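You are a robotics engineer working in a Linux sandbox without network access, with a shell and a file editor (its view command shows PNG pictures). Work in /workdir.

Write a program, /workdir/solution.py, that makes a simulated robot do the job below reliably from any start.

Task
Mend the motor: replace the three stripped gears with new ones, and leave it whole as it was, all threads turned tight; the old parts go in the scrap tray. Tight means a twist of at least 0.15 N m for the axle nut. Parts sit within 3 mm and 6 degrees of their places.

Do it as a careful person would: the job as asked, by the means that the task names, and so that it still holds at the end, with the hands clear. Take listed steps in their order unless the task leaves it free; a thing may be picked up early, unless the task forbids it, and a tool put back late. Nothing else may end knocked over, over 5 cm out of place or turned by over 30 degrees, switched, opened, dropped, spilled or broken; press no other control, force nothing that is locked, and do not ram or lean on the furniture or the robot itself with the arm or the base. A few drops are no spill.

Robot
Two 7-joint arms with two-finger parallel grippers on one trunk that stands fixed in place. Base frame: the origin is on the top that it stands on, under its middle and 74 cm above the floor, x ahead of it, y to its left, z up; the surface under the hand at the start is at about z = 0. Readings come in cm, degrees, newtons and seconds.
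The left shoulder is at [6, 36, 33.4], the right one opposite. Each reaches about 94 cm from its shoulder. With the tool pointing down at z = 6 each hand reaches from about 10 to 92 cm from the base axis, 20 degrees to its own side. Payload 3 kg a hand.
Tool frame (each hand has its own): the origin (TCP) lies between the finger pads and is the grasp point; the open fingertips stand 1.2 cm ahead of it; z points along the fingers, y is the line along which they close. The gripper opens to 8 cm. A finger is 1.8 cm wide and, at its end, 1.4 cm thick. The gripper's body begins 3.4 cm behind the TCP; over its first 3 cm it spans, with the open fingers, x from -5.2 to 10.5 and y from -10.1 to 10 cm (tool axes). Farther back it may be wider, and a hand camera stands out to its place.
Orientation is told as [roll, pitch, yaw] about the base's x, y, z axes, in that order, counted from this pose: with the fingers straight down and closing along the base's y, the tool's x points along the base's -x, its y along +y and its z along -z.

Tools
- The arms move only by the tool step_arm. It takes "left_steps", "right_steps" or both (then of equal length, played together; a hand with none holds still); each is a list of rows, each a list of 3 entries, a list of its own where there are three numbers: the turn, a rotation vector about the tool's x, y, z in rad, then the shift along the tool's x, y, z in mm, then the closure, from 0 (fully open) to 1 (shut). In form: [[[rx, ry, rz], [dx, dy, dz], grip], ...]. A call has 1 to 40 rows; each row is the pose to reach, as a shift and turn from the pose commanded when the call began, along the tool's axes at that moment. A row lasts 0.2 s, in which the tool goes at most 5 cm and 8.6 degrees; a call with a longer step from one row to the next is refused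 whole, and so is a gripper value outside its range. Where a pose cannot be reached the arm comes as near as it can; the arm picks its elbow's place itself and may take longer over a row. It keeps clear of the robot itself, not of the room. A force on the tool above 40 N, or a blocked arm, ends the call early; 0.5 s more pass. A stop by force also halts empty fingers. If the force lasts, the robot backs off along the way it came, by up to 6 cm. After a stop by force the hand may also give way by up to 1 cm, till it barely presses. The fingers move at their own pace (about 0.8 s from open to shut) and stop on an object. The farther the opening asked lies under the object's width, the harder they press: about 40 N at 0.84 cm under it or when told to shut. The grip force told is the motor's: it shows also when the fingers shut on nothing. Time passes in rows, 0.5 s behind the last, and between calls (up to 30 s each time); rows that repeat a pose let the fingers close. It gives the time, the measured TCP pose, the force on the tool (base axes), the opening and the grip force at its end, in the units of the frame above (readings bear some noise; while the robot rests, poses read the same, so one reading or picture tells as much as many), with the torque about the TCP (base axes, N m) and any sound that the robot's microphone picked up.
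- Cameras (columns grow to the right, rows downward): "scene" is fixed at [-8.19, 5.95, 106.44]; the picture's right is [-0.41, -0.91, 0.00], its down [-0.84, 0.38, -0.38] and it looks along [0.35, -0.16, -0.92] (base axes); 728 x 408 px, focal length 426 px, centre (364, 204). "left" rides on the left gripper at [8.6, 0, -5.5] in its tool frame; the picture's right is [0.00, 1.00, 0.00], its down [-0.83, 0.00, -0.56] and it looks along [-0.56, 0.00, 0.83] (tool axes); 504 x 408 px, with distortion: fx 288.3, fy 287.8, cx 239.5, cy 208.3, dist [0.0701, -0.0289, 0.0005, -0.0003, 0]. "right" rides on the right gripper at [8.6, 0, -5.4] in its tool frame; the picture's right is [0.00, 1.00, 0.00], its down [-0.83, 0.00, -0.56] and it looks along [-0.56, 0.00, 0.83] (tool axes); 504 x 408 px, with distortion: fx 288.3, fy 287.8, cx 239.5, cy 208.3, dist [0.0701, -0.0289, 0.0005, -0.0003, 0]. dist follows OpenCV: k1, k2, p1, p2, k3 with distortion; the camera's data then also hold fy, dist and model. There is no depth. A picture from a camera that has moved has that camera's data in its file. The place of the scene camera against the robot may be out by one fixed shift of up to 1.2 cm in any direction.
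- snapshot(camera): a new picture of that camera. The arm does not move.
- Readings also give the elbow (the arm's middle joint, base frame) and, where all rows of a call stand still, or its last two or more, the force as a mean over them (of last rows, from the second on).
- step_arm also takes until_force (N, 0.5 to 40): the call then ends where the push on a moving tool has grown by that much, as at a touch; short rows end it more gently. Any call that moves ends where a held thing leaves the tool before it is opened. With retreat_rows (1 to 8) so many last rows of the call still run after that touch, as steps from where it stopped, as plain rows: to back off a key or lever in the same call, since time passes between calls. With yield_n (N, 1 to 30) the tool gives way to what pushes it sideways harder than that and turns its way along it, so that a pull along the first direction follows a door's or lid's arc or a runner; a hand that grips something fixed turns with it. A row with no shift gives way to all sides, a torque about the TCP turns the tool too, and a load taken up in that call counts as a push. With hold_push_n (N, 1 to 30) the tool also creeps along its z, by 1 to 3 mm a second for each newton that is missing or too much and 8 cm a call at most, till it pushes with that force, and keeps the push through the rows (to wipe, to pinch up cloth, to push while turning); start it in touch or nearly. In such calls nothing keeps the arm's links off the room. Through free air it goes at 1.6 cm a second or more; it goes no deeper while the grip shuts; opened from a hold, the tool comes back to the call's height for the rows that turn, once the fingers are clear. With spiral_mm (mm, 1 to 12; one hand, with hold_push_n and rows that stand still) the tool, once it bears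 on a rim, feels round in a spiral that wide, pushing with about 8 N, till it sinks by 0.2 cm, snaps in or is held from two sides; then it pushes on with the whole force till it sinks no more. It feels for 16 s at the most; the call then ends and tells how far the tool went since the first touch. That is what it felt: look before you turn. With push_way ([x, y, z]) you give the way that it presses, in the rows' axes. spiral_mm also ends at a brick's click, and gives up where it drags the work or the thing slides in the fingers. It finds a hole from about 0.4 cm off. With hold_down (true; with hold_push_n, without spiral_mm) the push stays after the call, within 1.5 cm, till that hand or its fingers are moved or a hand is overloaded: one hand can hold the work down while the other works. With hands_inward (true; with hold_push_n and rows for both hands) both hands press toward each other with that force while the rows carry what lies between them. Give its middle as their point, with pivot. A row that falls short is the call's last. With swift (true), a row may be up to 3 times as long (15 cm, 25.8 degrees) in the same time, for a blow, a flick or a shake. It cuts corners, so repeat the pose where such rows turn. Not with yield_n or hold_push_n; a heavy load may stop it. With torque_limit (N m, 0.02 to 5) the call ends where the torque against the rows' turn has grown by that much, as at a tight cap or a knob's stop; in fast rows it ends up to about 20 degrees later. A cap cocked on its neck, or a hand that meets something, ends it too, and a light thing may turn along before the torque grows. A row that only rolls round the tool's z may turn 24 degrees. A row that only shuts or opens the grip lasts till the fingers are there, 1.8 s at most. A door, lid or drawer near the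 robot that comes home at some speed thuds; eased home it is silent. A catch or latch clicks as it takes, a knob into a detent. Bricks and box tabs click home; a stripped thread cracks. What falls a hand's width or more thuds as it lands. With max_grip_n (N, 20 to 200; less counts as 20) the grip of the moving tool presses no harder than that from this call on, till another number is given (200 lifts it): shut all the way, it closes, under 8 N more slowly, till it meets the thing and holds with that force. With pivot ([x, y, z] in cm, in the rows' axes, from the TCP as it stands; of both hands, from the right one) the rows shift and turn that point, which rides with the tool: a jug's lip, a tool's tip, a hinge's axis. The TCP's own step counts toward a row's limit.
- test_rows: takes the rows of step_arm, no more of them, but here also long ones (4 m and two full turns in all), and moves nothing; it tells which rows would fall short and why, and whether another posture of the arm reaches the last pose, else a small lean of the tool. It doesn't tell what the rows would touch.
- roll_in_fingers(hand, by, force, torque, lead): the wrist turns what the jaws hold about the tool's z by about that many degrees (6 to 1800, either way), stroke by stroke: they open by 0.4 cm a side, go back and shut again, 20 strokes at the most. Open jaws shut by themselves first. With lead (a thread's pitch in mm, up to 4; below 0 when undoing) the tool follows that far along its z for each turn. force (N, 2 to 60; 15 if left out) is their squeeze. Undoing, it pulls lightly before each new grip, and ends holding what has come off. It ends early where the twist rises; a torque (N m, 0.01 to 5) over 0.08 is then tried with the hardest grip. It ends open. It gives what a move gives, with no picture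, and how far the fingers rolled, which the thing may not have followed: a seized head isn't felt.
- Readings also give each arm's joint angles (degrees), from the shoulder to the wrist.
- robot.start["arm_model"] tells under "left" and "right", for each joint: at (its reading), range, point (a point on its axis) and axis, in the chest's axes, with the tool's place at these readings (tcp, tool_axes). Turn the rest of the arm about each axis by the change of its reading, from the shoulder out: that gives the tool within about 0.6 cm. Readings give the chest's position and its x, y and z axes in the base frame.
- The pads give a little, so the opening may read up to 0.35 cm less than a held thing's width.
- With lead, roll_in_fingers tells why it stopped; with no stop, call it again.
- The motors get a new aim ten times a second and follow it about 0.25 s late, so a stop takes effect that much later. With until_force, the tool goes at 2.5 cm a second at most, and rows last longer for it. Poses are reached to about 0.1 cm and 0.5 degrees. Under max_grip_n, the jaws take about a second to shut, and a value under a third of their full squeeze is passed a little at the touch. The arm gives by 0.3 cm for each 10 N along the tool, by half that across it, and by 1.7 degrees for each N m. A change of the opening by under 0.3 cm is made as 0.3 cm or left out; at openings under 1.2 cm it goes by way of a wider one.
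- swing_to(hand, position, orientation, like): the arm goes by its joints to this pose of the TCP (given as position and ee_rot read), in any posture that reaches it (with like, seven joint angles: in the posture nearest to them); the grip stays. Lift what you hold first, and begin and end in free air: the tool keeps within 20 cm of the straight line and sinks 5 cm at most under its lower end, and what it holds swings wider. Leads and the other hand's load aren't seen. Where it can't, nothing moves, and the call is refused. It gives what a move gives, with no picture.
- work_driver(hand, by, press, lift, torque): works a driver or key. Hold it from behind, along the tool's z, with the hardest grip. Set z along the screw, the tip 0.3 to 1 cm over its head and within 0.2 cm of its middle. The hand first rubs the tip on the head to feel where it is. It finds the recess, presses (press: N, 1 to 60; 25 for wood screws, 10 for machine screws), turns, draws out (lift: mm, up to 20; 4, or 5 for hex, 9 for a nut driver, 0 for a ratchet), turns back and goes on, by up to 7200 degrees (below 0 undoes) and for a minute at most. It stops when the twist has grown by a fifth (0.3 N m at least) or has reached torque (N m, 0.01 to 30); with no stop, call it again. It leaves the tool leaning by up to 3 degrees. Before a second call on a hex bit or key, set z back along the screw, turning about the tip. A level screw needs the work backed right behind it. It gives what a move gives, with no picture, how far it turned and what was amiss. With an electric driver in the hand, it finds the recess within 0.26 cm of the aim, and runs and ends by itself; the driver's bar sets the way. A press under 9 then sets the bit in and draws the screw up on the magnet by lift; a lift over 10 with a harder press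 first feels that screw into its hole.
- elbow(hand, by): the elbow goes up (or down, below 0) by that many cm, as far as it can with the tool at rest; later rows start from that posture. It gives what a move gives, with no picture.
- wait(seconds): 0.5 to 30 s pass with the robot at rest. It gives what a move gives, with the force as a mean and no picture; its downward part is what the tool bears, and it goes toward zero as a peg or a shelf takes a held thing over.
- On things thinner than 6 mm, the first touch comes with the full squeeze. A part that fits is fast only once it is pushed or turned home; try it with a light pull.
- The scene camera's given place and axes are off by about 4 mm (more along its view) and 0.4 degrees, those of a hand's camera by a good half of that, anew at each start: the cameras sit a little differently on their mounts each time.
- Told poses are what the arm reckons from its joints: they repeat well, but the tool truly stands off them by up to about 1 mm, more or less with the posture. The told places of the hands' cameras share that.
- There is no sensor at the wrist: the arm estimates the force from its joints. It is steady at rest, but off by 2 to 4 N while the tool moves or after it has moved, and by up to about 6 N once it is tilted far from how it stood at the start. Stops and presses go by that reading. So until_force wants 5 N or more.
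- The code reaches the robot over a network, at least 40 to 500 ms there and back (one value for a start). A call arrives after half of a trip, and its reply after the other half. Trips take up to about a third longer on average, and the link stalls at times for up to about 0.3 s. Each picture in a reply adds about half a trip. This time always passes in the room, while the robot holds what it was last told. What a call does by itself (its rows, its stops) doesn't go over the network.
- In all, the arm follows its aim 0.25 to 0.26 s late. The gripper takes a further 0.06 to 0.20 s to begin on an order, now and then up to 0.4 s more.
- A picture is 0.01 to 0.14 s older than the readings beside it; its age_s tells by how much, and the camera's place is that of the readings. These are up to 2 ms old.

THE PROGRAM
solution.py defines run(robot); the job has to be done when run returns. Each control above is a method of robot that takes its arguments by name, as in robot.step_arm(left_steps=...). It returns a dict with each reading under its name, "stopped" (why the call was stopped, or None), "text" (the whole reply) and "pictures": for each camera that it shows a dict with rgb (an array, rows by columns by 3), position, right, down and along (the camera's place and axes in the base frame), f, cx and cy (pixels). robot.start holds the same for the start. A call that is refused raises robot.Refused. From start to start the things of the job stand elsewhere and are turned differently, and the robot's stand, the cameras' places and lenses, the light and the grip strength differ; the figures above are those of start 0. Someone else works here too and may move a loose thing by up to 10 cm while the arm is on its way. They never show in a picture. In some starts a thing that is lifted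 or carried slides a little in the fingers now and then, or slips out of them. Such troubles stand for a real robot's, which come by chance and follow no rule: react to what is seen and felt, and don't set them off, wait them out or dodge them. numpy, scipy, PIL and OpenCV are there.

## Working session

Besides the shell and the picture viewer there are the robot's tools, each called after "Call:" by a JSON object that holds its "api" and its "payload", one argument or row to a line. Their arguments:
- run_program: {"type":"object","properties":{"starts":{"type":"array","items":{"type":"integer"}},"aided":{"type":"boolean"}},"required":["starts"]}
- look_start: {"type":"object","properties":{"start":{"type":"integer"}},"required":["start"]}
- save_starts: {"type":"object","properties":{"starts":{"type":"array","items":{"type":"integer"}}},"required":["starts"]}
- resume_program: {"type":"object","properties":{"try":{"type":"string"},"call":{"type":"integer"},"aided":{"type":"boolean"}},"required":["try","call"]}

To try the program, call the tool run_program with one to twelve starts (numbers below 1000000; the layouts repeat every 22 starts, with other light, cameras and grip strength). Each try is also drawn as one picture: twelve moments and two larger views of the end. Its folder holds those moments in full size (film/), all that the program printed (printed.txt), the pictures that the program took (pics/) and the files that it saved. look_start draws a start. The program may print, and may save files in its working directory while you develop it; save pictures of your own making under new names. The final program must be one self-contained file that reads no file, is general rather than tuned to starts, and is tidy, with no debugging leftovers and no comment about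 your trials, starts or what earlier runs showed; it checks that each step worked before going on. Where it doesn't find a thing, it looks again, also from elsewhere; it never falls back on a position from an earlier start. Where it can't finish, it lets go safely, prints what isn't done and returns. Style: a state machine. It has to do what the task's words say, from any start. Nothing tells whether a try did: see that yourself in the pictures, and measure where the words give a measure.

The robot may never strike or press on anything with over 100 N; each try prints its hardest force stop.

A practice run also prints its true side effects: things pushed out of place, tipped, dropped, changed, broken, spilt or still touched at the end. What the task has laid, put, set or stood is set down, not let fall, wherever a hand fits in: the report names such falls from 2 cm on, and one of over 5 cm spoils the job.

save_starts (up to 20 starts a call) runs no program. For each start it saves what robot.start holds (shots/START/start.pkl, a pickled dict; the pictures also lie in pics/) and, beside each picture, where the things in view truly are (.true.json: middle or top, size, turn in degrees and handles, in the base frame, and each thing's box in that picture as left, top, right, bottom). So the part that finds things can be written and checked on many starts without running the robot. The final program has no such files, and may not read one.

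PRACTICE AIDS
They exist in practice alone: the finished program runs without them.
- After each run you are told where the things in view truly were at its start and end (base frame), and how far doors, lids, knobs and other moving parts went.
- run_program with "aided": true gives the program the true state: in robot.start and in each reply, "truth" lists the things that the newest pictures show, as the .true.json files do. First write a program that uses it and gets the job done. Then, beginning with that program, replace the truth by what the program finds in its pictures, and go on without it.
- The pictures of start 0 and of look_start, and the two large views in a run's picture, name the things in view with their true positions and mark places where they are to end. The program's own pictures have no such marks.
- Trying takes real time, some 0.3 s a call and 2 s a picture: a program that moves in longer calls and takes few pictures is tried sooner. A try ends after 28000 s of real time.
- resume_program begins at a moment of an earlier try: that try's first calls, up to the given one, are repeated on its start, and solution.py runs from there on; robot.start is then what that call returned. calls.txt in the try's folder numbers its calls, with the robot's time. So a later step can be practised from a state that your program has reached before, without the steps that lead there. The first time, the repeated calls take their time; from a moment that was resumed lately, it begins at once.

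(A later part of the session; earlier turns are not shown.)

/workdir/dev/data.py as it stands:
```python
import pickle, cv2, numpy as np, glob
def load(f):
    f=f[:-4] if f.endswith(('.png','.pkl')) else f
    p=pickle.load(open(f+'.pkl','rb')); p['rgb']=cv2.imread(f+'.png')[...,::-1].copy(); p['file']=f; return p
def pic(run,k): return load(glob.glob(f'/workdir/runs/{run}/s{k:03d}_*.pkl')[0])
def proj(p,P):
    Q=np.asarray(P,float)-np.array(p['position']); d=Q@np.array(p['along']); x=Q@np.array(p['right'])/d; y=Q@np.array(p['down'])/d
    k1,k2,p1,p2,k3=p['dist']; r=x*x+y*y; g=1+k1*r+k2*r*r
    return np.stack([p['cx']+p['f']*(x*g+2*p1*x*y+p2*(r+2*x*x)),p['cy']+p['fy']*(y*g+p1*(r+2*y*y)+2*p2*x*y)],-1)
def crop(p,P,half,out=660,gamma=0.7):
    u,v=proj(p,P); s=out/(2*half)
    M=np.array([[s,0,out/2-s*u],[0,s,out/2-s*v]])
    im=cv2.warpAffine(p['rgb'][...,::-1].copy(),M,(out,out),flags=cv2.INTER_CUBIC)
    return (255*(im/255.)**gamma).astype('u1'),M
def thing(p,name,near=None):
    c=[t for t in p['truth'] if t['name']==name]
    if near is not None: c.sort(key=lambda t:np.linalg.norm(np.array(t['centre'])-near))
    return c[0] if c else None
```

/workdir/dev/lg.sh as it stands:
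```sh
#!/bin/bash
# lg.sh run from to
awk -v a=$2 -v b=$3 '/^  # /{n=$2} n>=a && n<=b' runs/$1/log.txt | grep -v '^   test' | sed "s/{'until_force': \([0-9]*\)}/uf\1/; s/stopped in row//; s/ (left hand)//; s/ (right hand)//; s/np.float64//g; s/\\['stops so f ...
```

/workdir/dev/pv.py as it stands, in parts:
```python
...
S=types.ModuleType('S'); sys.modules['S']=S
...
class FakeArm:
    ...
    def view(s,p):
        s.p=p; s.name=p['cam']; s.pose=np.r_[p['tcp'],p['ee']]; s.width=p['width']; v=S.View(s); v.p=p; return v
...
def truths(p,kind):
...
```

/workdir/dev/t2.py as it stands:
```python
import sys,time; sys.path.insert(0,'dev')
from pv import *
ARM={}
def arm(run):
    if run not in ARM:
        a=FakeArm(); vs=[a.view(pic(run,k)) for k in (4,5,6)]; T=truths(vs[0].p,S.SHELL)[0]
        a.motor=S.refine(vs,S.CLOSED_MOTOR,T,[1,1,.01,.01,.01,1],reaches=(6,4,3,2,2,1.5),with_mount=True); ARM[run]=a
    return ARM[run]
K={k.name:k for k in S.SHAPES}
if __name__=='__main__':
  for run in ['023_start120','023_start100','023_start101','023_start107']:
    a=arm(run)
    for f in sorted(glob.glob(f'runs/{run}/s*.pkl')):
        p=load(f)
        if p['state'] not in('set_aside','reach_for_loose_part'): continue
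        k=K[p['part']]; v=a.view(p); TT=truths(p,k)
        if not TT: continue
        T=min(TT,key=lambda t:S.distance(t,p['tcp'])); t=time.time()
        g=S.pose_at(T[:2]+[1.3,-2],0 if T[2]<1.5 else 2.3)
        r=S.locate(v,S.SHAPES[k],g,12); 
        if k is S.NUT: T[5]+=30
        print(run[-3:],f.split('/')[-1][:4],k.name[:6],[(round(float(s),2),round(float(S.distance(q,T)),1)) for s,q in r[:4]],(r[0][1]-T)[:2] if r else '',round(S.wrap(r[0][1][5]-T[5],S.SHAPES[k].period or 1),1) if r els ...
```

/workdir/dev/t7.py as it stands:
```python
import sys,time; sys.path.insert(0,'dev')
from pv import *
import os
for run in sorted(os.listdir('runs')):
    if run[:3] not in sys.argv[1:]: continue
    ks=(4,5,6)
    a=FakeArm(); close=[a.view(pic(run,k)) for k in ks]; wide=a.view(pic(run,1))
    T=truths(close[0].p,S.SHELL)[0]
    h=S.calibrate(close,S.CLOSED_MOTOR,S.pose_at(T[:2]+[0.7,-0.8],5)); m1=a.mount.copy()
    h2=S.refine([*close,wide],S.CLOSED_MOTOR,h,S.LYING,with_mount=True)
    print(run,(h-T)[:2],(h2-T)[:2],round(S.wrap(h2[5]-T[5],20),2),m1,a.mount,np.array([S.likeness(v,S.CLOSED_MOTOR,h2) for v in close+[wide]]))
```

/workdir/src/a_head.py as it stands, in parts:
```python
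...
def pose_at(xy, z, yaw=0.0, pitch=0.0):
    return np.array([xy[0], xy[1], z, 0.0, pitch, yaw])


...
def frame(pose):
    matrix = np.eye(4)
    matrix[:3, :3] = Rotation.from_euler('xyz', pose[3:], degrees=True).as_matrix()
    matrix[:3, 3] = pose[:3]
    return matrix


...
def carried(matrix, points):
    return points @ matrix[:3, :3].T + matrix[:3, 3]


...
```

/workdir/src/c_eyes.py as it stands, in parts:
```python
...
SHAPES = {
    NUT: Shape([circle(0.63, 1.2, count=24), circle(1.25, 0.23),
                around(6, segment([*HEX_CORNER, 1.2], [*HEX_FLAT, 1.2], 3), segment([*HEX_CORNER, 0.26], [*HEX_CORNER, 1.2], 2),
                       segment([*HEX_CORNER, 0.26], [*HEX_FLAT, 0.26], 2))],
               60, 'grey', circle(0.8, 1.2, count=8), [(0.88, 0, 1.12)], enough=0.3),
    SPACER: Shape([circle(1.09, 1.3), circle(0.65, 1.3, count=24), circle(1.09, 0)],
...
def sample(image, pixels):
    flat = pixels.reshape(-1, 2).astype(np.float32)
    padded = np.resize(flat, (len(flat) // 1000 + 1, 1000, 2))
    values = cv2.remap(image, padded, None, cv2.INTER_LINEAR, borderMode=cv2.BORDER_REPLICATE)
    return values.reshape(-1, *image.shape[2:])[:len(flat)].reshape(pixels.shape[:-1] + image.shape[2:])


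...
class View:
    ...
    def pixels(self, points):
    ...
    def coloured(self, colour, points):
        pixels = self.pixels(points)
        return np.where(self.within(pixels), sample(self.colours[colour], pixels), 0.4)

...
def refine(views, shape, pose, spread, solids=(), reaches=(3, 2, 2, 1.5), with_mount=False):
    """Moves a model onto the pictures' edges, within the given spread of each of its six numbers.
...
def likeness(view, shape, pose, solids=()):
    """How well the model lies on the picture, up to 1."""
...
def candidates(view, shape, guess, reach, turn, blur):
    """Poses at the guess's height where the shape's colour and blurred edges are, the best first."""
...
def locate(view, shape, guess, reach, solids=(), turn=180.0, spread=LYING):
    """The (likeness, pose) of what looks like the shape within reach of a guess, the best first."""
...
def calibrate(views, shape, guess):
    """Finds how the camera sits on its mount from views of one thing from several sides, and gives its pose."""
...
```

View /tmp/m.png

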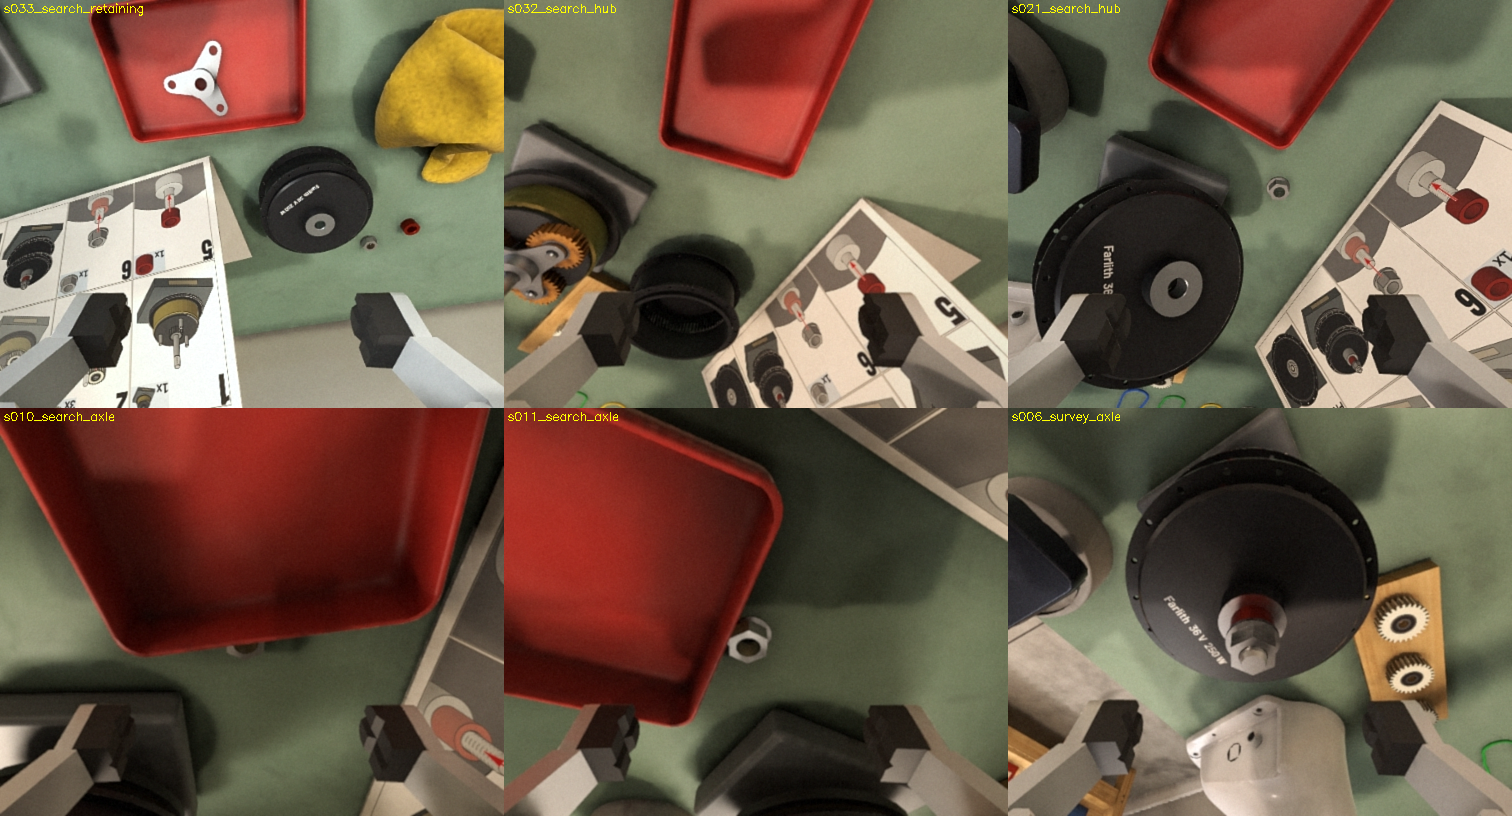

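```bash
cd /workdir && grep -n "STOP" runs/026_start150/log.txt | cut -c1-330 | tail -4; dev/lg.sh 026_start150 36 50 200; dev/lg.sh 026_start148 20 40 200 | grep -v "^  #"; dev/lg.sh 026_start148 106 130 200 | head -30
cat > dev/t10.py <<'E'
import sys,time; sys.path.insert(0,'dev')
from t2 import *
run='026_start147'; a=arm(run); v=a.view(pic(run,33)); k=S.PLATE; T=truths(v.p,k)[0]
print(T, S.likeness(v,S.SHAPES[k],T), v.coloured('grey',S.carried(S.frame(T),S.SHAPES[k].face)))
for z in (0,0.4): print(z,S.locate(v,S.SHAPES[k],S.pose_at(v.p['tcp'],z),24), v.p['tcp'])
px=v.pixels(S.carried(S.frame(T),S.SHAPES[k].face)); print(S.sample(v.image,px))
E
python dev/t10.py
```

```text
31:  # 32 124.8 r268 roll_in_fingers {'by': -1080, 'force': 30, 'lead': -1.75} [15.08,-7.97,16.23] [-0.2,-0.2,-159.6] [-1.0,0.6,2.1] 1.85 [45.2,0.7,33.0,147.0,-0.3,32.6,-81.1] STOP the force on the tool passed its limit at 40 N (the readings are from after the stop) ['stops so far: 1, the hardest at 40 N', 'fingers rolled: 0.0',
33:  # 34 231.4 r558 roll_in_fingers {'by': -1080, 'force': 30, 'lead': -1.75} [14.96,-7.97,17.4] [0.0,-1.1,11.0] [-0.5,-0.5,-1.1] 1.85 [38.9,-1.5,39.9,146.8,-0.2,34.3,90.0] STOP it has come off its thread and is still held ['stops so far: 1, the hardest at 40 N', 'fingers rolled: -530.0', 'strokes: 4']
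44:  # 42 244.9 r582   [27.8,6.73,26.34] [0.1,-0.2,-82.6] [-0.9,0.2,0.4] 0.0 [37.2,-28.3,16.7,156.9,10.1,50.7,-37.1] STOP CHAOS the held thing left the tool ['stops so far: 1, the hardest at 40 N']
  # 36 234.0 r563   [14.94,-7.94,20.39] [0.0,-1.1,11.0] [-1.2,-1.6,0.4] 1.85 [39.8,-6.6,39.4,145.9,5.0,39.4,86.1]  
  # 37 238.5 r571   [14.98,-7.97,20.35] [0.0,0.0,-118.2] [-1.2,-0.3,-0.5] 1.85 [49.0,-5.8,29.8,145.8,4.5,39.3,-43.0]  
  # 38 239.5 r572 elbow {'by': 15} [14.98,-7.96,20.35] [0.0,0.0,-118.1] [-1.2,-0.3,-0.4] 1.85 [49.0,-5.8,29.8,145.8,4.5,39.3,-42.9]  ['left hand out of reach, approached as far as the arm can: row 1',
STATE carry axle nut
   pic s007_carry_axle (call 39)
  . HELD [ 0.01 -0.06 -1.55  0.    1.1   0.  ] [ 0.05 -0.03 -1.55 -0.    1.1  -0.92]
STATE set_aside axle nut
CHAOS drop
  # 42 244.9 r582   [27.8,6.73,26.34] [0.1,-0.2,-82.6] [-0.9,0.2,0.4] 0.0 [37.2,-28.3,16.7,156.9,10.1,50.7,-37.1] STOP CHAOS the held thing left the tool 
set_aside: the part has left the fingers
STATE recover axle nut
   pic s008_recover_axle (call 43)
  # 44 246.3 r584   [27.8,6.73,26.34] [0.1,-0.2,-82.6] [-0.9,0.3,0.5] 3.2 [37.2,-28.3,16.6,156.9,10.1,50.7,-37.1]  
STATE search axle nut
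  # 46 249.7 r587   [26.01,9.04,22.09] [0.0,0.2,-53.4] [0.9,0.2,-0.6] 8.01 [33.1,-29.7,22.9,164.3,15.9,44.7,-11.6]  
   pic s009_search_axle (call 47)
  # 49 259.9 r603   [24.79,4.1,7.18] [0.1,0.0,-90.1] [-0.6,-2.4,-2.0] 8.01 [36.5,7.8,19.8,160.5,-12.8,12.3,-21.4]  
   pic s010_search_axle (call 50)
   pic s005_survey_axle (call 23)
   pic s006_survey_axle (call 26)
survey: the pictures of the motor do not agree
STATE recover axle nut
   pic s007_recover_axle (call 27)
STATE next_move axle nut
STATE survey axle nut
   pic s008_survey_axle (call 30)
   pic s009_survey_axle (call 34)
   pic s010_survey_axle (call 37)
   pic s011_survey_axle (call 40)
  # 108 343.4 r714   [22.67,4.02,7.38] [0.0,15.0,109.7] [0.7,0.2,0.9] 3.5 [58.2,9.2,-1.4,169.2,-16.0,-13.5,-177.4]  
   pic s024_reach_for_loose_part_spacer (call 109)
STATE grasp spacer
  # 110 345.1 r716   [22.76,4.02,3.6] [0.0,14.9,109.8] [0.4,-0.5,0.5] 3.5 [65.7,19.8,-8.7,166.3,-16.8,-21.4,-175.8]  
  # 111 347.3 r718  uf7 [22.65,4.08,1.44] [0.0,15.0,109.8] [1.1,0.6,0.3] 3.5 [66.6,25.7,-8.9,164.5,-15.8,-25.6,-176.0]  
  # 112 348.3 r719   [22.66,4.08,1.42] [0.0,15.0,109.3] [0.9,0.6,0.3] 2.07 [66.4,25.8,-9.0,164.5,-16.2,-25.6,-176.3]  
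STATE lift spacer
  # 113 350.0 r721   [22.7,4.18,3.92] [0.0,15.0,109.3] [2.4,-0.9,-0.8] 2.07 [65.6,19.0,-9.0,166.7,-17.9,-21.0,-175.7]  
  # 114 351.0 r722   [22.69,4.18,6.38] [0.0,15.0,109.3] [0.9,-0.7,-1.3] 2.07 [63.8,12.1,-8.2,168.5,-20.3,-15.9,-174.4]  
STATE carry spacer
   pic s025_carry_spacer (call 115)
  . HELD [   0.33   -0.04   -1.38   14.19    4.91 -108.69] [   0.55    0.     -1.54   13.91    4.75 -108.73]
STATE set_aside spacer
set_aside: no way leads there
STATE recover spacer
   pic s026_recover_spacer (call 146)
[  24.6    26.41    0.4     0.      0.   -220.  ] 0.8639225445776763 [1. 1. 1. 1. 1. 1. 1. 1.]
0 [(np.float64(0.8617055332301365), array([24.67, 26.33,  0.  , -0.  , -0.  , 19.92]))] [27.58, 30.09, 29.96]
0.4 [(np.float64(0.8643711297649854), array([24.61, 26.4 ,  0.4 , -0.  ,  0.  , 19.93]))] [27.58, 30.09, 29.96]
[[246.81 247.7  247.12]
 [247.85 253.34 253.85]
 [249.66 254.43 254.34]
 [248.84 249.44 244.97]
 [237.26 237.6  233.96]
 [225.37 223.77 218.39]
 [222.62 223.94 218.87]
 [236.98 235.98 232.98]]
```

```bash
cd /workdir && grep -n "roll_in" runs/026_start150/log.txt | cut -c1-420 | head -3; dev/lg.sh 026_start150 27 31 200; grep -h "roll_in" runs/02[56]*/log.txt | sed 's/.*by/by/' | awk '{print}' | sed "s/'force': 30, //; s/'lead': -*1.75//" | cut -c1-260 | grep -v "1080, }.*STOP it has come off" | head -24; python dev/t7.py 025 026
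```

```text
30:  # 31 115.9 r255 roll_in_fingers {'by': -1080, 'force': 30, 'lead': -1.75} [15.05,-7.97,16.15] [0.0,0.3,20.5] [-0.1,-0.1,-1.1] 2.94 [48.2,0.7,30.1,147.1,-0.2,32.2,98.9]  ['fingers rolled: -860.0', 'strokes: 6']
31:  # 32 124.8 r268 roll_in_fingers {'by': -1080, 'force': 30, 'lead': -1.75} [15.08,-7.97,16.23] [-0.2,-0.2,-159.6] [-1.0,0.6,2.1] 1.85 [45.2,0.7,33.0,147.0,-0.3,32.6,-81.1] STOP the force on the tool passed its limit at 40 N (the readings are from after the stop) ['stops so far: 1, the hardest at 40 N', 'fingers rolled: 0.0', 'strokes: 0']
32:  # 33 188.0 r441 roll_in_fingers {'by': -1080, 'force': 30, 'lead': -1.75} [14.94,-8.0,16.62] [-0.7,0.0,21.0] [1.4,0.1,0.4] 2.94 [40.5,-0.3,38.1,147.4,0.1,32.1,99.5]  ['stops so far: 1, the hardest at 40 N', 'fingers rolled: -900.0', 'strokes: 6']
  # 28 50.2 r69   [14.97,-8.04,19.21] [-0.2,0.3,-120.3] [0.7,-1.4,-1.1] 3.22 [65.8,-3.5,12.8,146.0,1.1,37.8,-42.6]  
STATE grasp axle nut
  # 29 51.0 r70   [15.03,-7.93,18.07] [0.2,-0.3,-119.8] [-1.2,-0.5,-1.3] 3.22 [65.6,-2.3,12.9,146.9,0.9,35.0,-42.1]  
  # 30 53.3 r72  uf7 [14.97,-8.04,15.8] [0.3,0.3,-120.3] [-0.9,-0.9,0.3] 3.22 [65.4,1.3,13.1,147.0,-1.3,31.8,-40.7]  
STATE unscrew axle nut
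  # 31 115.9 r255 roll_in_fingers {'by': -1080, 'force': 30, 'lead': -1.75} [15.05,-7.97,16.15] [0.0,0.3,20.5] [-0.1,-0.1,-1.1] 2.94 [48.2,0.7,30.1,147.1,-0.2,32.2,98.9]  ['fingers rolled: -860.0', 's
by': -1080, } [14.99,1.96,16.31] [0.6,0.3,60.4] [-2.4,-2.3,-0.8] 2.94 [23.4,-24.5,59.1,162.3,37.4,37.1,109.0]  ['fingers rolled: -900.0', 'strokes: 6']
by': -1080, } [15.0,1.98,16.81] [-0.3,0.4,60.5] [-1.7,-0.9,-1.3] 2.94 [27.6,-24.2,54.7,163.0,34.6,36.3,111.3]  ['fingers rolled: -900.0', 'strokes: 6']
by': 1080, , 'torque': 0.3} [15.0,1.98,16.41] [0.8,0.1,89.1] [-1.4,-2.1,0.6] 2.94 [79.4,-14.9,-5.0,164.5,-1.0,30.5,-195.4]  ['fingers rolled: 1050.0', 'strokes: 7']
by': 1080, , 'torque': 0.3} [15.01,2.01,15.79] [-0.1,-0.5,88.4] [-2.1,-0.5,2.5] 2.94 [76.4,-13.6,-1.4,164.4,-1.1,29.7,-195.6]  ['fingers rolled: 1080.0', 'strokes: 7']
by': 1080, , 'torque': 0.3} [14.99,2.06,15.78] [0.3,0.3,-75.4] [-2.6,-0.9,1.1] 2.96 [48.3,-15.5,30.5,164.3,15.0,30.4,-10.5] STOP the twist at the wrist rose to the torque asked for ['fingers rolled: 31.0', 'strokes: 2']
by': -1080, } [15.06,2.04,16.21] [-0.4,0.6,60.3] [1.5,-0.5,-0.7] 2.94 [23.8,-24.8,59.2,162.9,38.1,35.9,108.6]  ['fingers rolled: -900.0', 'strokes: 6']
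by': -1080, } [15.03,1.98,16.66] [-0.3,0.0,61.4] [0.8,-1.0,0.3] 2.94 [27.8,-23.5,54.4,162.9,33.3,35.8,113.2]  ['fingers rolled: -900.0', 'strokes: 6']
by': -1080, } [14.95,-7.97,16.26] [0.6,-0.4,19.3] [-1.3,-0.3,0.2] 2.96 [47.1,0.8,31.3,146.6,-1.3,33.4,98.8]  ['fingers rolled: -860.0', 'strokes: 6']
by': -1080, } [14.98,-7.95,16.67] [0.8,0.1,19.4] [-2.2,0.2,-2.0] 2.94 [41.3,0.1,37.1,146.5,0.2,34.1,97.6]  ['fingers rolled: -900.0', 'strokes: 6']
by': 1080, , 'torque': 0.3} [14.98,-7.88,16.52] [1.1,-0.2,99.3] [0.1,-0.9,-0.4] 2.94 [40.6,0.1,37.6,147.0,1.9,33.2,-184.0]  ['fingers rolled: 1040.0', 'strokes: 7']
by': 1080, , 'torque': 0.3} [15.01,-8.01,16.17] [0.6,-0.9,99.1] [-1.4,-0.7,-1.2] 3.03 [38.0,1.2,40.1,146.4,-0.4,33.6,-182.4]  ['fingers rolled: 900.0', 'strokes: 6']
by': 1080, , 'torque': 0.3} [15.0,-7.92,16.08] [-0.9,0.0,-78.5] [-1.0,0.3,-0.7] 2.92 [40.1,0.9,38.1,147.1,0.7,32.2,-1.0] STOP the twist at the wrist rose to the torque asked for ['fingers rolled: 234.0', 'strokes: 4']
by': -1080, } [14.98,-8.0,16.33] [0.5,-0.6,19.8] [2.6,-0.9,1.5] 2.94 [44.6,0.7,33.8,146.6,-1.7,33.4,99.7]  ['fingers rolled: -860.0', 'strokes: 6']
by': -1080, } [14.9,-8.02,16.72] [0.6,0.0,10.0] [2.0,0.0,3.3] 2.94 [39.9,0.1,38.7,146.5,-0.1,34.1,88.7]  ['fingers rolled: -890.0', 'strokes: 6']
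by': 1080, , 'torque': 0.3} [15.01,-8.04,16.43] [0.6,-0.4,99.6] [0.5,-1.1,2.6] 2.94 [39.2,0.6,39.1,146.6,0.4,33.3,-182.5]  ['fingers rolled: 1040.0', 'strokes: 7']
by': 1080, , 'torque': 0.3} [15.0,-7.99,16.01] [0.0,-1.0,99.2] [-0.6,-1.3,2.0] 2.94 [36.4,1.5,41.8,146.4,-1.9,33.5,-181.0]  ['fingers rolled: 900.0', 'strokes: 6']
by': 1080, , 'torque': 0.3} [15.0,-7.99,15.97] [-0.1,0.6,-78.2] [0.3,0.6,3.1] 2.94 [40.0,1.4,38.2,146.7,-1.3,32.9,1.1] STOP the twist at the wrist rose to the torque asked for ['fingers rolled: 234.0', 'strokes: 4']
by': -1080, } [15.01,1.97,16.25] [-0.1,-0.4,60.0] [-1.0,-0.8,0.5] 2.94 [23.2,-24.6,59.7,162.4,36.3,36.6,109.8]  ['fingers rolled: -900.0', 'strokes: 6']
by': -1080, } [14.99,1.95,16.65] [0.6,-0.5,60.0] [-1.0,0.0,0.0] 2.94 [27.7,-22.9,53.9,162.4,31.9,36.7,112.7]  ['fingers rolled: -900.0', 'strokes: 6']
by': -1080, } [15.01,1.99,17.36] [0.6,-0.1,60.8] [-1.4,-0.6,-1.6] 3.02 [28.2,-24.7,53.3,162.2,33.3,38.5,112.2]  ['fingers rolled: -901.0', 'strokes: 7']
by': -1080, } [15.04,-7.97,16.3] [0.6,-0.5,20.6] [1.7,-1.0,-0.4] 2.96 [46.7,0.7,31.7,146.6,-1.5,33.5,100.3]  ['fingers rolled: -920.0', 'strokes: 6']
by': -1080, } [14.96,-7.99,16.74] [0.8,-0.5,10.1] [2.0,-0.7,-1.2] 2.96 [40.9,0.1,37.7,146.4,-1.0,34.3,89.5]  ['fingers rolled: -890.0', 'strokes: 6']
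by': -1080, } [14.99,-7.93,16.31] [-0.2,-0.6,19.9] [-0.2,0.6,0.0] 2.94 [45.6,0.5,32.9,147.1,-1.6,32.4,99.7]  ['fingers rolled: -860.0', 'strokes: 6']
by': -1080, } [15.01,-7.96,16.75] [0.6,-0.6,10.0] [0.3,1.6,-1.6] 2.94 [40.2,-0.1,38.4,146.6,-1.1,34.1,89.4]  ['fingers rolled: -890.0', 'strokes: 6']
025_start143 [ 0.01 -0.01] [ 0.   -0.01] 0.08 [-0.05  0.    0.23 -0.02 -0.36 -0.26] [-0.09 -0.    0.23 -0.04 -0.21 -0.4 ] [0.62 0.6  0.62 0.54]
025_start144 [0.03 0.01] [0.03 0.01] 0.26 [ 0.11  0.05  0.12 -0.11 -0.04 -0.05] [ 0.03  0.07  0.13 -0.06  0.22 -0.34] [0.63 0.63 0.65 0.54]
025_start145 [-0.04  0.01] [-0.04  0.01] 0.01 [ 0.03  0.2  -0.05  0.23  0.09  0.06] [ 0.07  0.16 -0.05  0.12 -0.04  0.18] [0.62 0.61 0.61 0.61]
025_start146 [-0.02 -0.02] [-0.03 -0.02] -0.03 [ 0.07 -0.13 -0.28 -0.1   0.01 -0.01] [ 0.06 -0.11 -0.28 -0.04  0.01 -0.02] [0.67 0.61 0.62 0.57]
026_start147 [-0.01 -0.02] [-0.01 -0.02] 0.13 [-0.07 -0.05 -0.1  -0.14  0.04  0.08] [-0.06 -0.02 -0.1  -0.05  0.    0.12] [0.6  0.59 0.61 0.55]
026_start148 [0.01 0.03] [0.01 0.03] 0.07 [-0.14 -0.05 -0.13 -0.21 -0.05  0.02] [-0.2  -0.03 -0.13 -0.16  0.14 -0.16] [0.62 0.6  0.59 0.55]
026_start149 [-0.06  0.03] [-0.06  0.03] -0.06 [ 0.07  0.1   0.47 -0.28 -0.   -0.02] [ 0.07  0.17  0.48 -0.07 -0.01  0.03] [0.64 0.61 0.61 0.59]
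026_start150 [ 0.02 -0.01] [ 0.01 -0.02] -0.18 [-0.34 -0.13  0.07 -0.17  0.14  0.13] [-0.33 -0.07  0.08  0.05  0.1   0.17] [0.57 0.58 0.55 0.53]
```

```bash
cd /workdir && cat > dev/t11.py <<'E'
import sys,time; sys.path.insert(0,'dev')
from pv import *
run='026_start148'
a=FakeArm(); v0=a.view(pic(run,0)); g=S.locate(v0,S.CLOSED_MOTOR,S.pose_at([24,0],5),30)[0][1]; print(g)
close=[a.view(pic(run,k)) for k in (4,5,6)]; wide=a.view(pic(run,1)); T=truths(close[0].p,S.SHELL)[0]
for v in close: print([(c-T)[:2] for c in S.candidates(v,S.CLOSED_MOTOR,S.pose_at(g,5),2.5,0,3.0)])
h=S.calibrate(close,S.CLOSED_MOTOR,S.pose_at(g,5)); print(h,a.mount,[S.likeness(v,S.CLOSED_MOTOR,h) for v in close])
h2=S.refine([*close,wide],S.CLOSED_MOTOR,h,S.LYING,with_mount=True); print(h2,a.mount,[S.likeness(v,S.CLOSED_MOTOR,h2) for v in close])
E
python dev/t11.py
```

```text
[15.04 -8.03  5.   -0.01  0.03  9.81]
[array([ 0.04, -0.29])]
[array([ 0.04, -0.29])]
[array([ 0.04, -0.03])]
[15.01 -7.97  5.   -0.02  0.    9.83] [-0.15 -0.05 -0.13 -0.21 -0.04  0.03] [np.float64(0.6160811763899899), np.float64(0.5995289347897904), np.float64(0.5850154624962316)]
[15.01 -7.97  5.   -0.03  0.01 10.06] [-0.2  -0.03 -0.13 -0.17  0.14 -0.15] [np.float64(0.6172946874388329), np.float64(0.6013332847830759), np.float64(0.5886941275642085)]
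```

```bash
cd /workdir && dev/lg.sh 026_start148 8 27 200 | cut -c1-160; grep SURVEY runs/026_start148/log.txt;  ls runs/026_start148/s00*.png; python - <<'E'
import sys; sys.path.insert(0,'/workdir/dev')
from data import *
for k in range(0,14):
    p=pic('026_start148',k); print(k,p['state'],np.round(p['tcp'],2),p['ee'],np.round(p['position'],2),p.get('age_s'))
E
```

```text
  # 8 13.7 r19   [27.81,-8.18,40.0] [0.3,-0.2,-180.0] [2.6,1.0,-0.1] 7.99 [59.9,-12.0,3.5,122.0,1.0,69.9,-117.1]  
   pic s001_survey_axle (call 9)
  # 11 19.8 r26   [28.63,-8.11,40.05] [0.2,0.0,-34.6] [1.2,-0.6,-0.1] 7.99 [48.8,-11.6,13.1,121.1,2.6,70.4,26.1]  
  # 12 21.6 r28   [28.81,-8.05,40.01] [0.2,-0.1,-0.1] [1.8,-0.8,0.4] 7.99 [45.2,-11.7,16.2,121.0,3.3,70.4,59.9]  
   pic s002_survey_axle (call 13)
  # 15 25.5 r33   [38.83,29.88,39.85] [-0.1,0.0,-0.3] [2.2,-1.0,0.2] 7.99 [29.2,-42.8,-14.9,146.1,-10.3,75.9,20.4]  
   pic s003_survey_axle (call 16)
  # 18 30.4 r39   [14.94,-8.28,23.13] [-0.1,0.0,-29.9] [1.0,-1.3,-0.2] 7.99 [52.6,-8.8,26.1,144.1,5.6,43.9,44.5]  
   pic s004_survey_axle (call 19)
  # 21 35.7 r46   [14.87,-8.16,23.04] [0.0,-0.2,-175.4] [0.8,-1.0,0.7] 7.99 [62.8,-8.3,15.9,144.3,3.5,43.7,-99.4]  
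  # 22 37.5 r48   [14.87,-8.02,23.03] [-0.2,0.2,150.2] [0.4,0.4,1.1] 7.99 [65.0,-8.4,13.7,144.6,2.4,43.6,-133.0]  
   pic s005_survey_axle (call 23)
  # 25 41.8 r55   [14.85,-8.17,19.23] [0.1,-0.1,-120.0] [1.4,0.1,0.5] 7.99 [61.3,-3.6,17.5,146.1,1.8,37.2,-42.6]  
   pic s006_survey_axle (call 26)
survey: the pictures of the motor do not agree
STATE recover axle nut
   pic s007_recover_axle (call 27)
STATE next_move axle nut
STATE survey axle nut
  . SURVEY [15.   -7.96  5.    0.01  0.01 10.07] [-0.28 -0.16 -0.22 -0.02  0.14 -0.18] [ 21.77  16.35  -0.     0.01  -0.02 -70.25] [35.68 -8.32 -0.   -0.   -0.02  2.87] [38. 24.]
runs/026_start148/s000_find_motor_axle.png
runs/026_start148/s001_survey_axle.png
runs/026_start148/s002_survey_axle.png
runs/026_start148/s003_survey_axle.png
runs/026_start148/s004_survey_axle.png
runs/026_start148/s005_survey_axle.png
runs/026_start148/s006_survey_axle.png
runs/026_start148/s007_recover_axle.png
runs/026_start148/s008_survey_axle.png
runs/026_start148/s009_survey_axle.png
0 find_motor [26.   -0.1  40.03] [-0.3, -0.1, -179.6] [34.7  -0.   45.53] 0.041
1 survey [27.81 -8.18 40.  ] [0.3, -0.2, -180.0] [36.54 -8.07 45.5 ] 0.052
2 survey [28.81 -8.05 40.01] [0.2, -0.1, -0.1] [20.38 -8.   45.49] 0.023
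3 survey [38.83 29.88 39.85] [-0.1, 0.0, -0.3] [30.45 29.97 45.36] 0.054
4 survey [14.94 -8.28 23.13] [-0.1, 0.0, -29.9] [ 7.68 -3.93 28.62] 0.037
5 survey [14.87 -8.02 23.03] [-0.2, 0.2, 150.2] [ 22.43 -12.24  28.56] 0.045
6 survey [14.85 -8.17 19.23] [0.1, -0.1, -120.0] [19.27 -0.68 24.68] 0.049
7 recover [14.85 -8.17 19.23] [0.1, -0.1, -120.0] [19.27 -0.68 24.68] 0.031
8 survey [27.85 -8.17 39.93] [0.1, -0.1, -179.9] [36.56 -8.07 45.45] 0.051
9 survey [28.74 -8.11 39.99] [-0.2, 0.0, 0.0] [20.34 -8.03 45.5 ] 0.029
10 survey [38.83 29.87 40.05] [-0.2, 0.1, -0.1] [30.4  29.95 45.52] 0.049
11 survey [14.91 -8.06 22.8 ] [0.3, 0.3, -30.0] [ 7.67 -3.76 28.31] 0.032
12 survey [14.8  -8.13 23.01] [-0.1, 0.3, 150.3] [ 22.37 -12.3   28.56] 0.051
13 survey [14.86 -8.1  19.19] [-0.1, 0.3, -120.1] [19.28 -0.67 24.72] 0.051
```

```bash
cd /workdir && cat > dev/t11.py <<'E'
import sys,time,json; sys.path.insert(0,'dev')
from pv import *
run='026_start148'
print(sorted(glob.glob(f'runs/{run}/pics/*'))[:4])
for k in range(7):
    p=pic(run,k); print(S.carried(np.linalg.inv(S.frame(np.r_[p['tcp'],p['ee']])),np.array(p['position'])))
a=FakeArm(); a.camera_place=np.array([-8.7,-0.02,5.52]);v0=a.view(pic(run,0)); print(S.locate(v0,S.CLOSED_MOTOR,S.pose_at([24,0],5),30))
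close=[a.view(pic(run,k)) for k in (4,5,6)]; wide=a.view(pic(run,1)); T=truths(close[0].p,S.SHELL)[0]
rng=np.random.default_rng(0)
for i in range(12):
    g=np.array([14.85,-8.15])+rng.normal(0,0.1,2)
    h=S.calibrate(close,S.CLOSED_MOTOR,S.pose_at(g,5))
    h2=S.refine([*close,wide],S.CLOSED_MOTOR,h,S.LYING,with_mount=True); print(h2,a.mount,np.array([S.likeness(v,S.CLOSED_MOTOR,h2) for v in close]))
E
python dev/t11.py
```

```text
['runs/026_start148/pics/000_left.json', 'runs/026_start148/pics/000_left.png', 'runs/026_start148/pics/000_right.json', 'runs/026_start148/pics/000_right.png']
[-8.69 -0.07  5.51]
[-8.71 -0.08  5.53]
[-8.42  0.05  5.49]
[-8.38  0.04  5.51]
[-8.46  0.14  5.49]
[-8.68 -0.11  5.5 ]
[-8.69  0.09  5.47]
[(np.float64(0.5855674281610634), array([15.1 , -8.03,  5.  , -0.01,  0.03,  9.85]))]
[15.01 -7.97  5.    0.    0.02 10.07] [-0.18  0.01 -0.01 -0.17  0.14 -0.16] [0.62 0.6  0.59]
[15.01 -7.97  5.    0.    0.02 10.07] [-0.18  0.01 -0.01 -0.17  0.14 -0.16] [0.62 0.6  0.59]
[15.01 -7.97  5.    0.    0.02 10.07] [-0.18  0.01 -0.01 -0.17  0.14 -0.16] [0.62 0.6  0.59]
[15.01 -7.97  5.   -0.    0.02 10.07] [-0.18  0.01 -0.01 -0.17  0.14 -0.16] [0.62 0.6  0.59]
[15.01 -7.97  5.   -0.    0.02 10.07] [-0.18  0.01 -0.01 -0.17  0.14 -0.16] [0.62 0.6  0.59]
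[15.01 -7.97  5.   -0.    0.02 10.07] [-0.18  0.01 -0.01 -0.17  0.14 -0.16] [0.62 0.6  0.59]
[15.01 -7.97  5.   -0.    0.02 10.07] [-0.18  0.01 -0.01 -0.17  0.14 -0.16] [0.62 0.6  0.59]
[15.01 -7.97  5.   -0.    0.02 10.06] [-0.18  0.01 -0.01 -0.17  0.14 -0.16] [0.62 0.6  0.59]
[15.01 -7.97  5.   -0.    0.02 10.07] [-0.18  0.01 -0.01 -0.17  0.14 -0.16] [0.62 0.6  0.59]
[15.01 -7.96  5.    0.01  0.02 10.07] [-0.18  0.01 -0.01 -0.16  0.14 -0.16] [0.62 0.6  0.59]
[15.01 -7.97  5.   -0.01  0.02 10.07] [-0.18  0.01 -0.01 -0.17  0.14 -0.16] [0.62 0.6  0.59]
[15.01 -7.97  5.    0.    0.02 10.07] [-0.18  0.01 -0.01 -0.17  0.14 -0.16] [0.62 0.6  0.59]
```

```bash
cd /workdir && cat runs/026_start148/pics/000_left.json | head -c 600; echo; cat > dev/t11.py <<'E'
import sys,time,json; sys.path.insert(0,'dev')
from pv import *
run='026_start148'
rng=np.random.default_rng(0)
for i in range(24):
    a=FakeArm(); a.camera_place=np.array([-8.55,0,5.5])+rng.normal(0,0.12,3)
    close=[a.view(pic(run,k)) for k in (4,5,6)]; wide=a.view(pic(run,1))
    g=np.array([15,-8.0])+rng.normal(0,0.1,2)
    h=S.calibrate(close,S.CLOSED_MOTOR,S.pose_at(g,5))
    h2=S.refine([*close,wide],S.CLOSED_MOTOR,h,S.LYING,with_mount=True); L=np.array([S.likeness(v,S.CLOSED_MOTOR,h2) for v in close])
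    if L.min()<0.57: print(a.camera_place,g,h2,a.mount,L)
print('done')
E
python dev/t11.py
```

```text
{"position": [40.02, -2.87, 44.44], "right": [0.0008, 1.0, 0.0014], "down": [0.827, -0.0014, 0.5622], "along": [0.5622, 0.0007, -0.827], "f": 288.3, "cx": 239.5, "cy": 208.3, "fy": 287.8, "dist": [0.0701, -0.0289, 0.0005, -0.0003, 0], "model": "radial", "age_s": 0.025}
done
```

```bash
cd /workdir && head -5 runs/026_start148/calls.txt | cut -c1-300; cat runs/026_start148/printed.txt | head -3 | cut -c1-200; cat > dev/t11.py <<'E'
import sys,time,json; sys.path.insert(0,'dev')
from pv import *
run='026_start148'
for cp in ([-8.45,0.05,5.5],[-8.45,0.1,5.4],[-8.4,0.04,5.51]):
    a=FakeArm(); a.camera_place=np.array(cp)
    f=S.locate(a.view(pic(run,0)),S.CLOSED_MOTOR,S.pose_at([24,0],5),30); g=f[0][1]; print(f)
    close=[a.view(pic(run,k)) for k in (4,5,6)]; wide=a.view(pic(run,1))
    for v in close: print([(c)[:2] for c in S.candidates(v,S.CLOSED_MOTOR,S.pose_at(g,5),2.5,0,3.0)])
    h=S.calibrate(close,S.CLOSED_MOTOR,S.pose_at(g,5))
    h2=S.refine([*close,wide],S.CLOSED_MOTOR,h,S.LYING,with_mount=True); L=np.array([S.likeness(v,S.CLOSED_MOTOR,h2) for v in close])
    print(a.camera_place,g,h2,a.mount,L)
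E
python dev/t11.py
```

```text
1 1.2 s step_arm
2 3.1 s swing_to
3 5.7 s step_arm
4 5.8 s test_rows
5 10.4 s step_arm
search: hub shell not found
search: hub shell not found
Not done: set_aside hub shell, set_aside retaining plate, scrap stripped gear, scrap stripped gear, scrap stripped gear, fit new gear, fit n
[(np.float64(0.5788948809868798), array([14.87, -8.09,  5.  , -0.  ,  0.02,  9.84]))]
[array([15.4 , -7.57])]
[array([14.87, -8.09])]
[array([15.1 , -8.09])]
[-8.45  0.05  5.5 ] [14.87 -8.09  5.   -0.    0.02  9.84] [15.01 -7.96  5.    0.01  0.01 10.07] [-0.25 -0.18 -0.17 -0.16  0.14 -0.16] [0.62 0.6  0.59]
[(np.float64(0.582762678543293), array([14.91, -8.13,  5.  , -0.01,  0.02,  9.87]))]
[array([15.43, -7.61])]
[array([14.91, -8.13])]
[array([15.13, -8.13])]
[-8.45  0.1   5.4 ] [14.91 -8.13  5.   -0.01  0.02  9.87] [15.01 -7.96  5.    0.01  0.02 10.07] [-0.3  -0.13 -0.25 -0.16  0.14 -0.16] [0.62 0.6  0.59]
[(np.float64(0.581344755477662), array([14.81, -8.08,  5.  , -0.  ,  0.02,  9.83]))]
[array([15.34, -8.35])]
[array([14.81, -8.08])]
[array([15.04, -8.31])]
[-8.4   0.04  5.51] [14.81 -8.08  5.   -0.    0.02  9.83] [15.01 -7.97  5.   -0.    0.02 10.07] [-0.24 -0.23 -0.19 -0.16  0.14 -0.16] [0.62 0.6  0.59]
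```

```bash
cd /workdir && wc -l src/*.py dev/devwrap.py && cat build.sh && cat src/a_head.py
```

```text
  141 src/a_head.py
  161 src/b_arm.py
  453 src/c_eyes.py
  722 src/d_job.py
   71 dev/devwrap.py
 1548 total
#!/bin/bash
# usage: build.sh stub|dev|final
cd /workdir
case $1 in
 stub) files="src/a_head.py src/b_arm.py dev/stub_eyes.py src/d_job.py dev/devwrap.py";;
 dev) files="src/a_head.py src/b_arm.py src/c_eyes.py src/d_job.py dev/devwrap.py";;
 final) files="src/a_head.py src/b_arm.py src/c_eyes.py src/d_job.py";;
esac
python - $files <<'P'
import sys
open('/workdir/solution.py','w').write('\n\n\n'.join(open(f).read().strip('\n') for f in sys.argv[1:])+'\n')
P
python -m py_compile solution.py
"""Mend the hub motor: take it apart, scrap the stripped gears, fit new ones and close it again.

Lengths are in cm and angles in degrees. A pose is [x, y, z, roll, pitch, yaw] in the base frame.
The pose of a part is that of the middle of its underside. The hand's frame has its origin at the
TCP and lies like the base frame when the fingers point straight down at yaw 0, so its camera
stands on its -x side and a positive pitch leans the hand away from the camera.
"""
from dataclasses import dataclass

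import cv2
import numpy as np
from scipy import ndimage
from scipy.spatial.transform import Rotation


# ---------------------------------------------------------------- geometry

def pose_at(xy, z, yaw=0.0, pitch=0.0):
    return np.array([xy[0], xy[1], z, 0.0, pitch, yaw])


def raised(pose, by):
    return pose + [0, 0, by, 0, 0, 0]


def turned(pose, by):
    return pose + [0, 0, 0, 0, 0, by]


def at_height(pose, z):
    return raised(pose, z - pose[2])


def wrap(angle, period=360.0):
    return (angle + period / 2) % period - period / 2


def heading(angle):
    angle = np.radians(angle)
    return np.stack([np.cos(angle), np.sin(angle)], -1)


def bearing(vector):
    return np.degrees(np.arctan2(vector[..., 1], vector[..., 0]))


def distance(a, b):
    """As seen from above."""
    return np.linalg.norm(np.asarray(a)[..., :2] - np.asarray(b)[..., :2], axis=-1)


def frame(pose):
    matrix = np.eye(4)
    matrix[:3, :3] = Rotation.from_euler('xyz', pose[3:], degrees=True).as_matrix()
    matrix[:3, 3] = pose[:3]
    return matrix


def pose_of(matrix, yaw_near=0.0):
    pose = np.r_[matrix[:3, 3], Rotation.from_matrix(matrix[:3, :3]).as_euler('xyz', degrees=True)]
    pose[5] = yaw_near + wrap(pose[5] - yaw_near)
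    return pose


def carried(matrix, points):
    return points @ matrix[:3, :3].T + matrix[:3, 3]


def slant(matrix):
    """The angle of a frame's z axis from the upright."""
    return np.degrees(np.arccos(np.clip(matrix[2, 2], -1, 1)))


def local(pose, points):
    """Points seen from an upright thing: along its yaw, across it, and their height."""
    along = heading(pose[5])
    offset = points[..., :2] - pose[:2]
    return offset @ along, offset @ [-along[1], along[0]], points[..., 2]


def line_through(poses, step, turn):
    """Evenly spaced poses on the straight lines from the first pose to the last."""
    line = []
    for start, end in zip(poses, poses[1:]):
        change = end - start
        count = max(np.linalg.norm(change[:3]) / step, np.linalg.norm(change[3:]) / turn, 1)
        line += list(np.linspace(start, end, int(np.ceil(count)) + 1)[1:])
    return line


# ---------------------------------------------------------------- the motor's parts

@dataclass(frozen=True)
class Kind:
    name: str
    radius: float
    height: float
    seat: float         # height of its underside in the motor
    entry: float        # height of its underside where its bore meets the axle or pin
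    grip_height: float  # of the TCP over its underside
    width: float        # between the pads
    opening: float      # of the fingers that clears it in the motor
    leeway: float       # by how much the hand may lean otherwise and still fit it
    lean: float = 0.0   # pitch of the hand that keeps the gripper's body clear of the axle
    reversible: bool = False

    def middle(self, pose):
        return carried(frame(pose), np.array([0, 0, self.height / 2]))

    def rims(self):
        """Points round its underside and its top."""
        return np.vstack([np.c_[self.radius * heading(np.arange(0, 360, 30)), np.full(12, z)] for z in (0, min(self.height, 1.3))])


AXLE_TOP = 15.9
SHELL_DECK = 6.53           # height of the shell's flat top over its underside
PIN_TOP = 10.3
PIN_CIRCLE = 3.375
SUN_TOP = 9.5
SUN_TEETH, GEAR_TEETH, RING_TEETH = 18, 27, 72
TOOTH = 360 / GEAR_TEETH
THREAD_PITCH_MM = 1.75

NUT = Kind('axle nut', 1.25, 1.2, 14.3, AXLE_TOP, 1.55, 1.9, 3.2, 4)
SPACER = Kind('spacer', 1.1, 1.3, 13.0, AXLE_TOP, 1.35, 2.15, 3.35, 20, reversible=True)
SHELL = Kind('hub shell', 7.0, 8.0, 5.0, AXLE_TOP - 6.0, 7.9, 3.4, 4.6, 8)
PLATE = Kind('retaining plate', 4.3, 1.4, 9.6, AXLE_TOP, 1.93, 2.85, 3.75, 6, lean=40)
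OLD_GEAR = Kind('stripped gear', 2.175, 1.2, 8.3, PIN_TOP, 1.4, 4.2, 5.4, 17, reversible=True)
NEW_GEAR = Kind('new gear', 2.175, 1.2, 8.3, PIN_TOP, 1.4, 4.2, 5.4, 17, reversible=True)

BOARD_TOP, PEG_SEAT = 1.5, 2.3
TRAY_SIZE, TRAY_RIM, TRAY_FLOOR = np.array([20.0, 13.0]), 3.0, 0.4
LEAFLET_WIDTH, LEAFLET_DEPTH, LEAFLET_HEIGHT, LEAFLET_SLOPE = 42.0, 19.3, 26.5, 1.75


class Setback(Exception):
    """A step did not work out; the job looks again and repeats it."""


class Slipped(Setback):
    """The part has left the fingers."""
```

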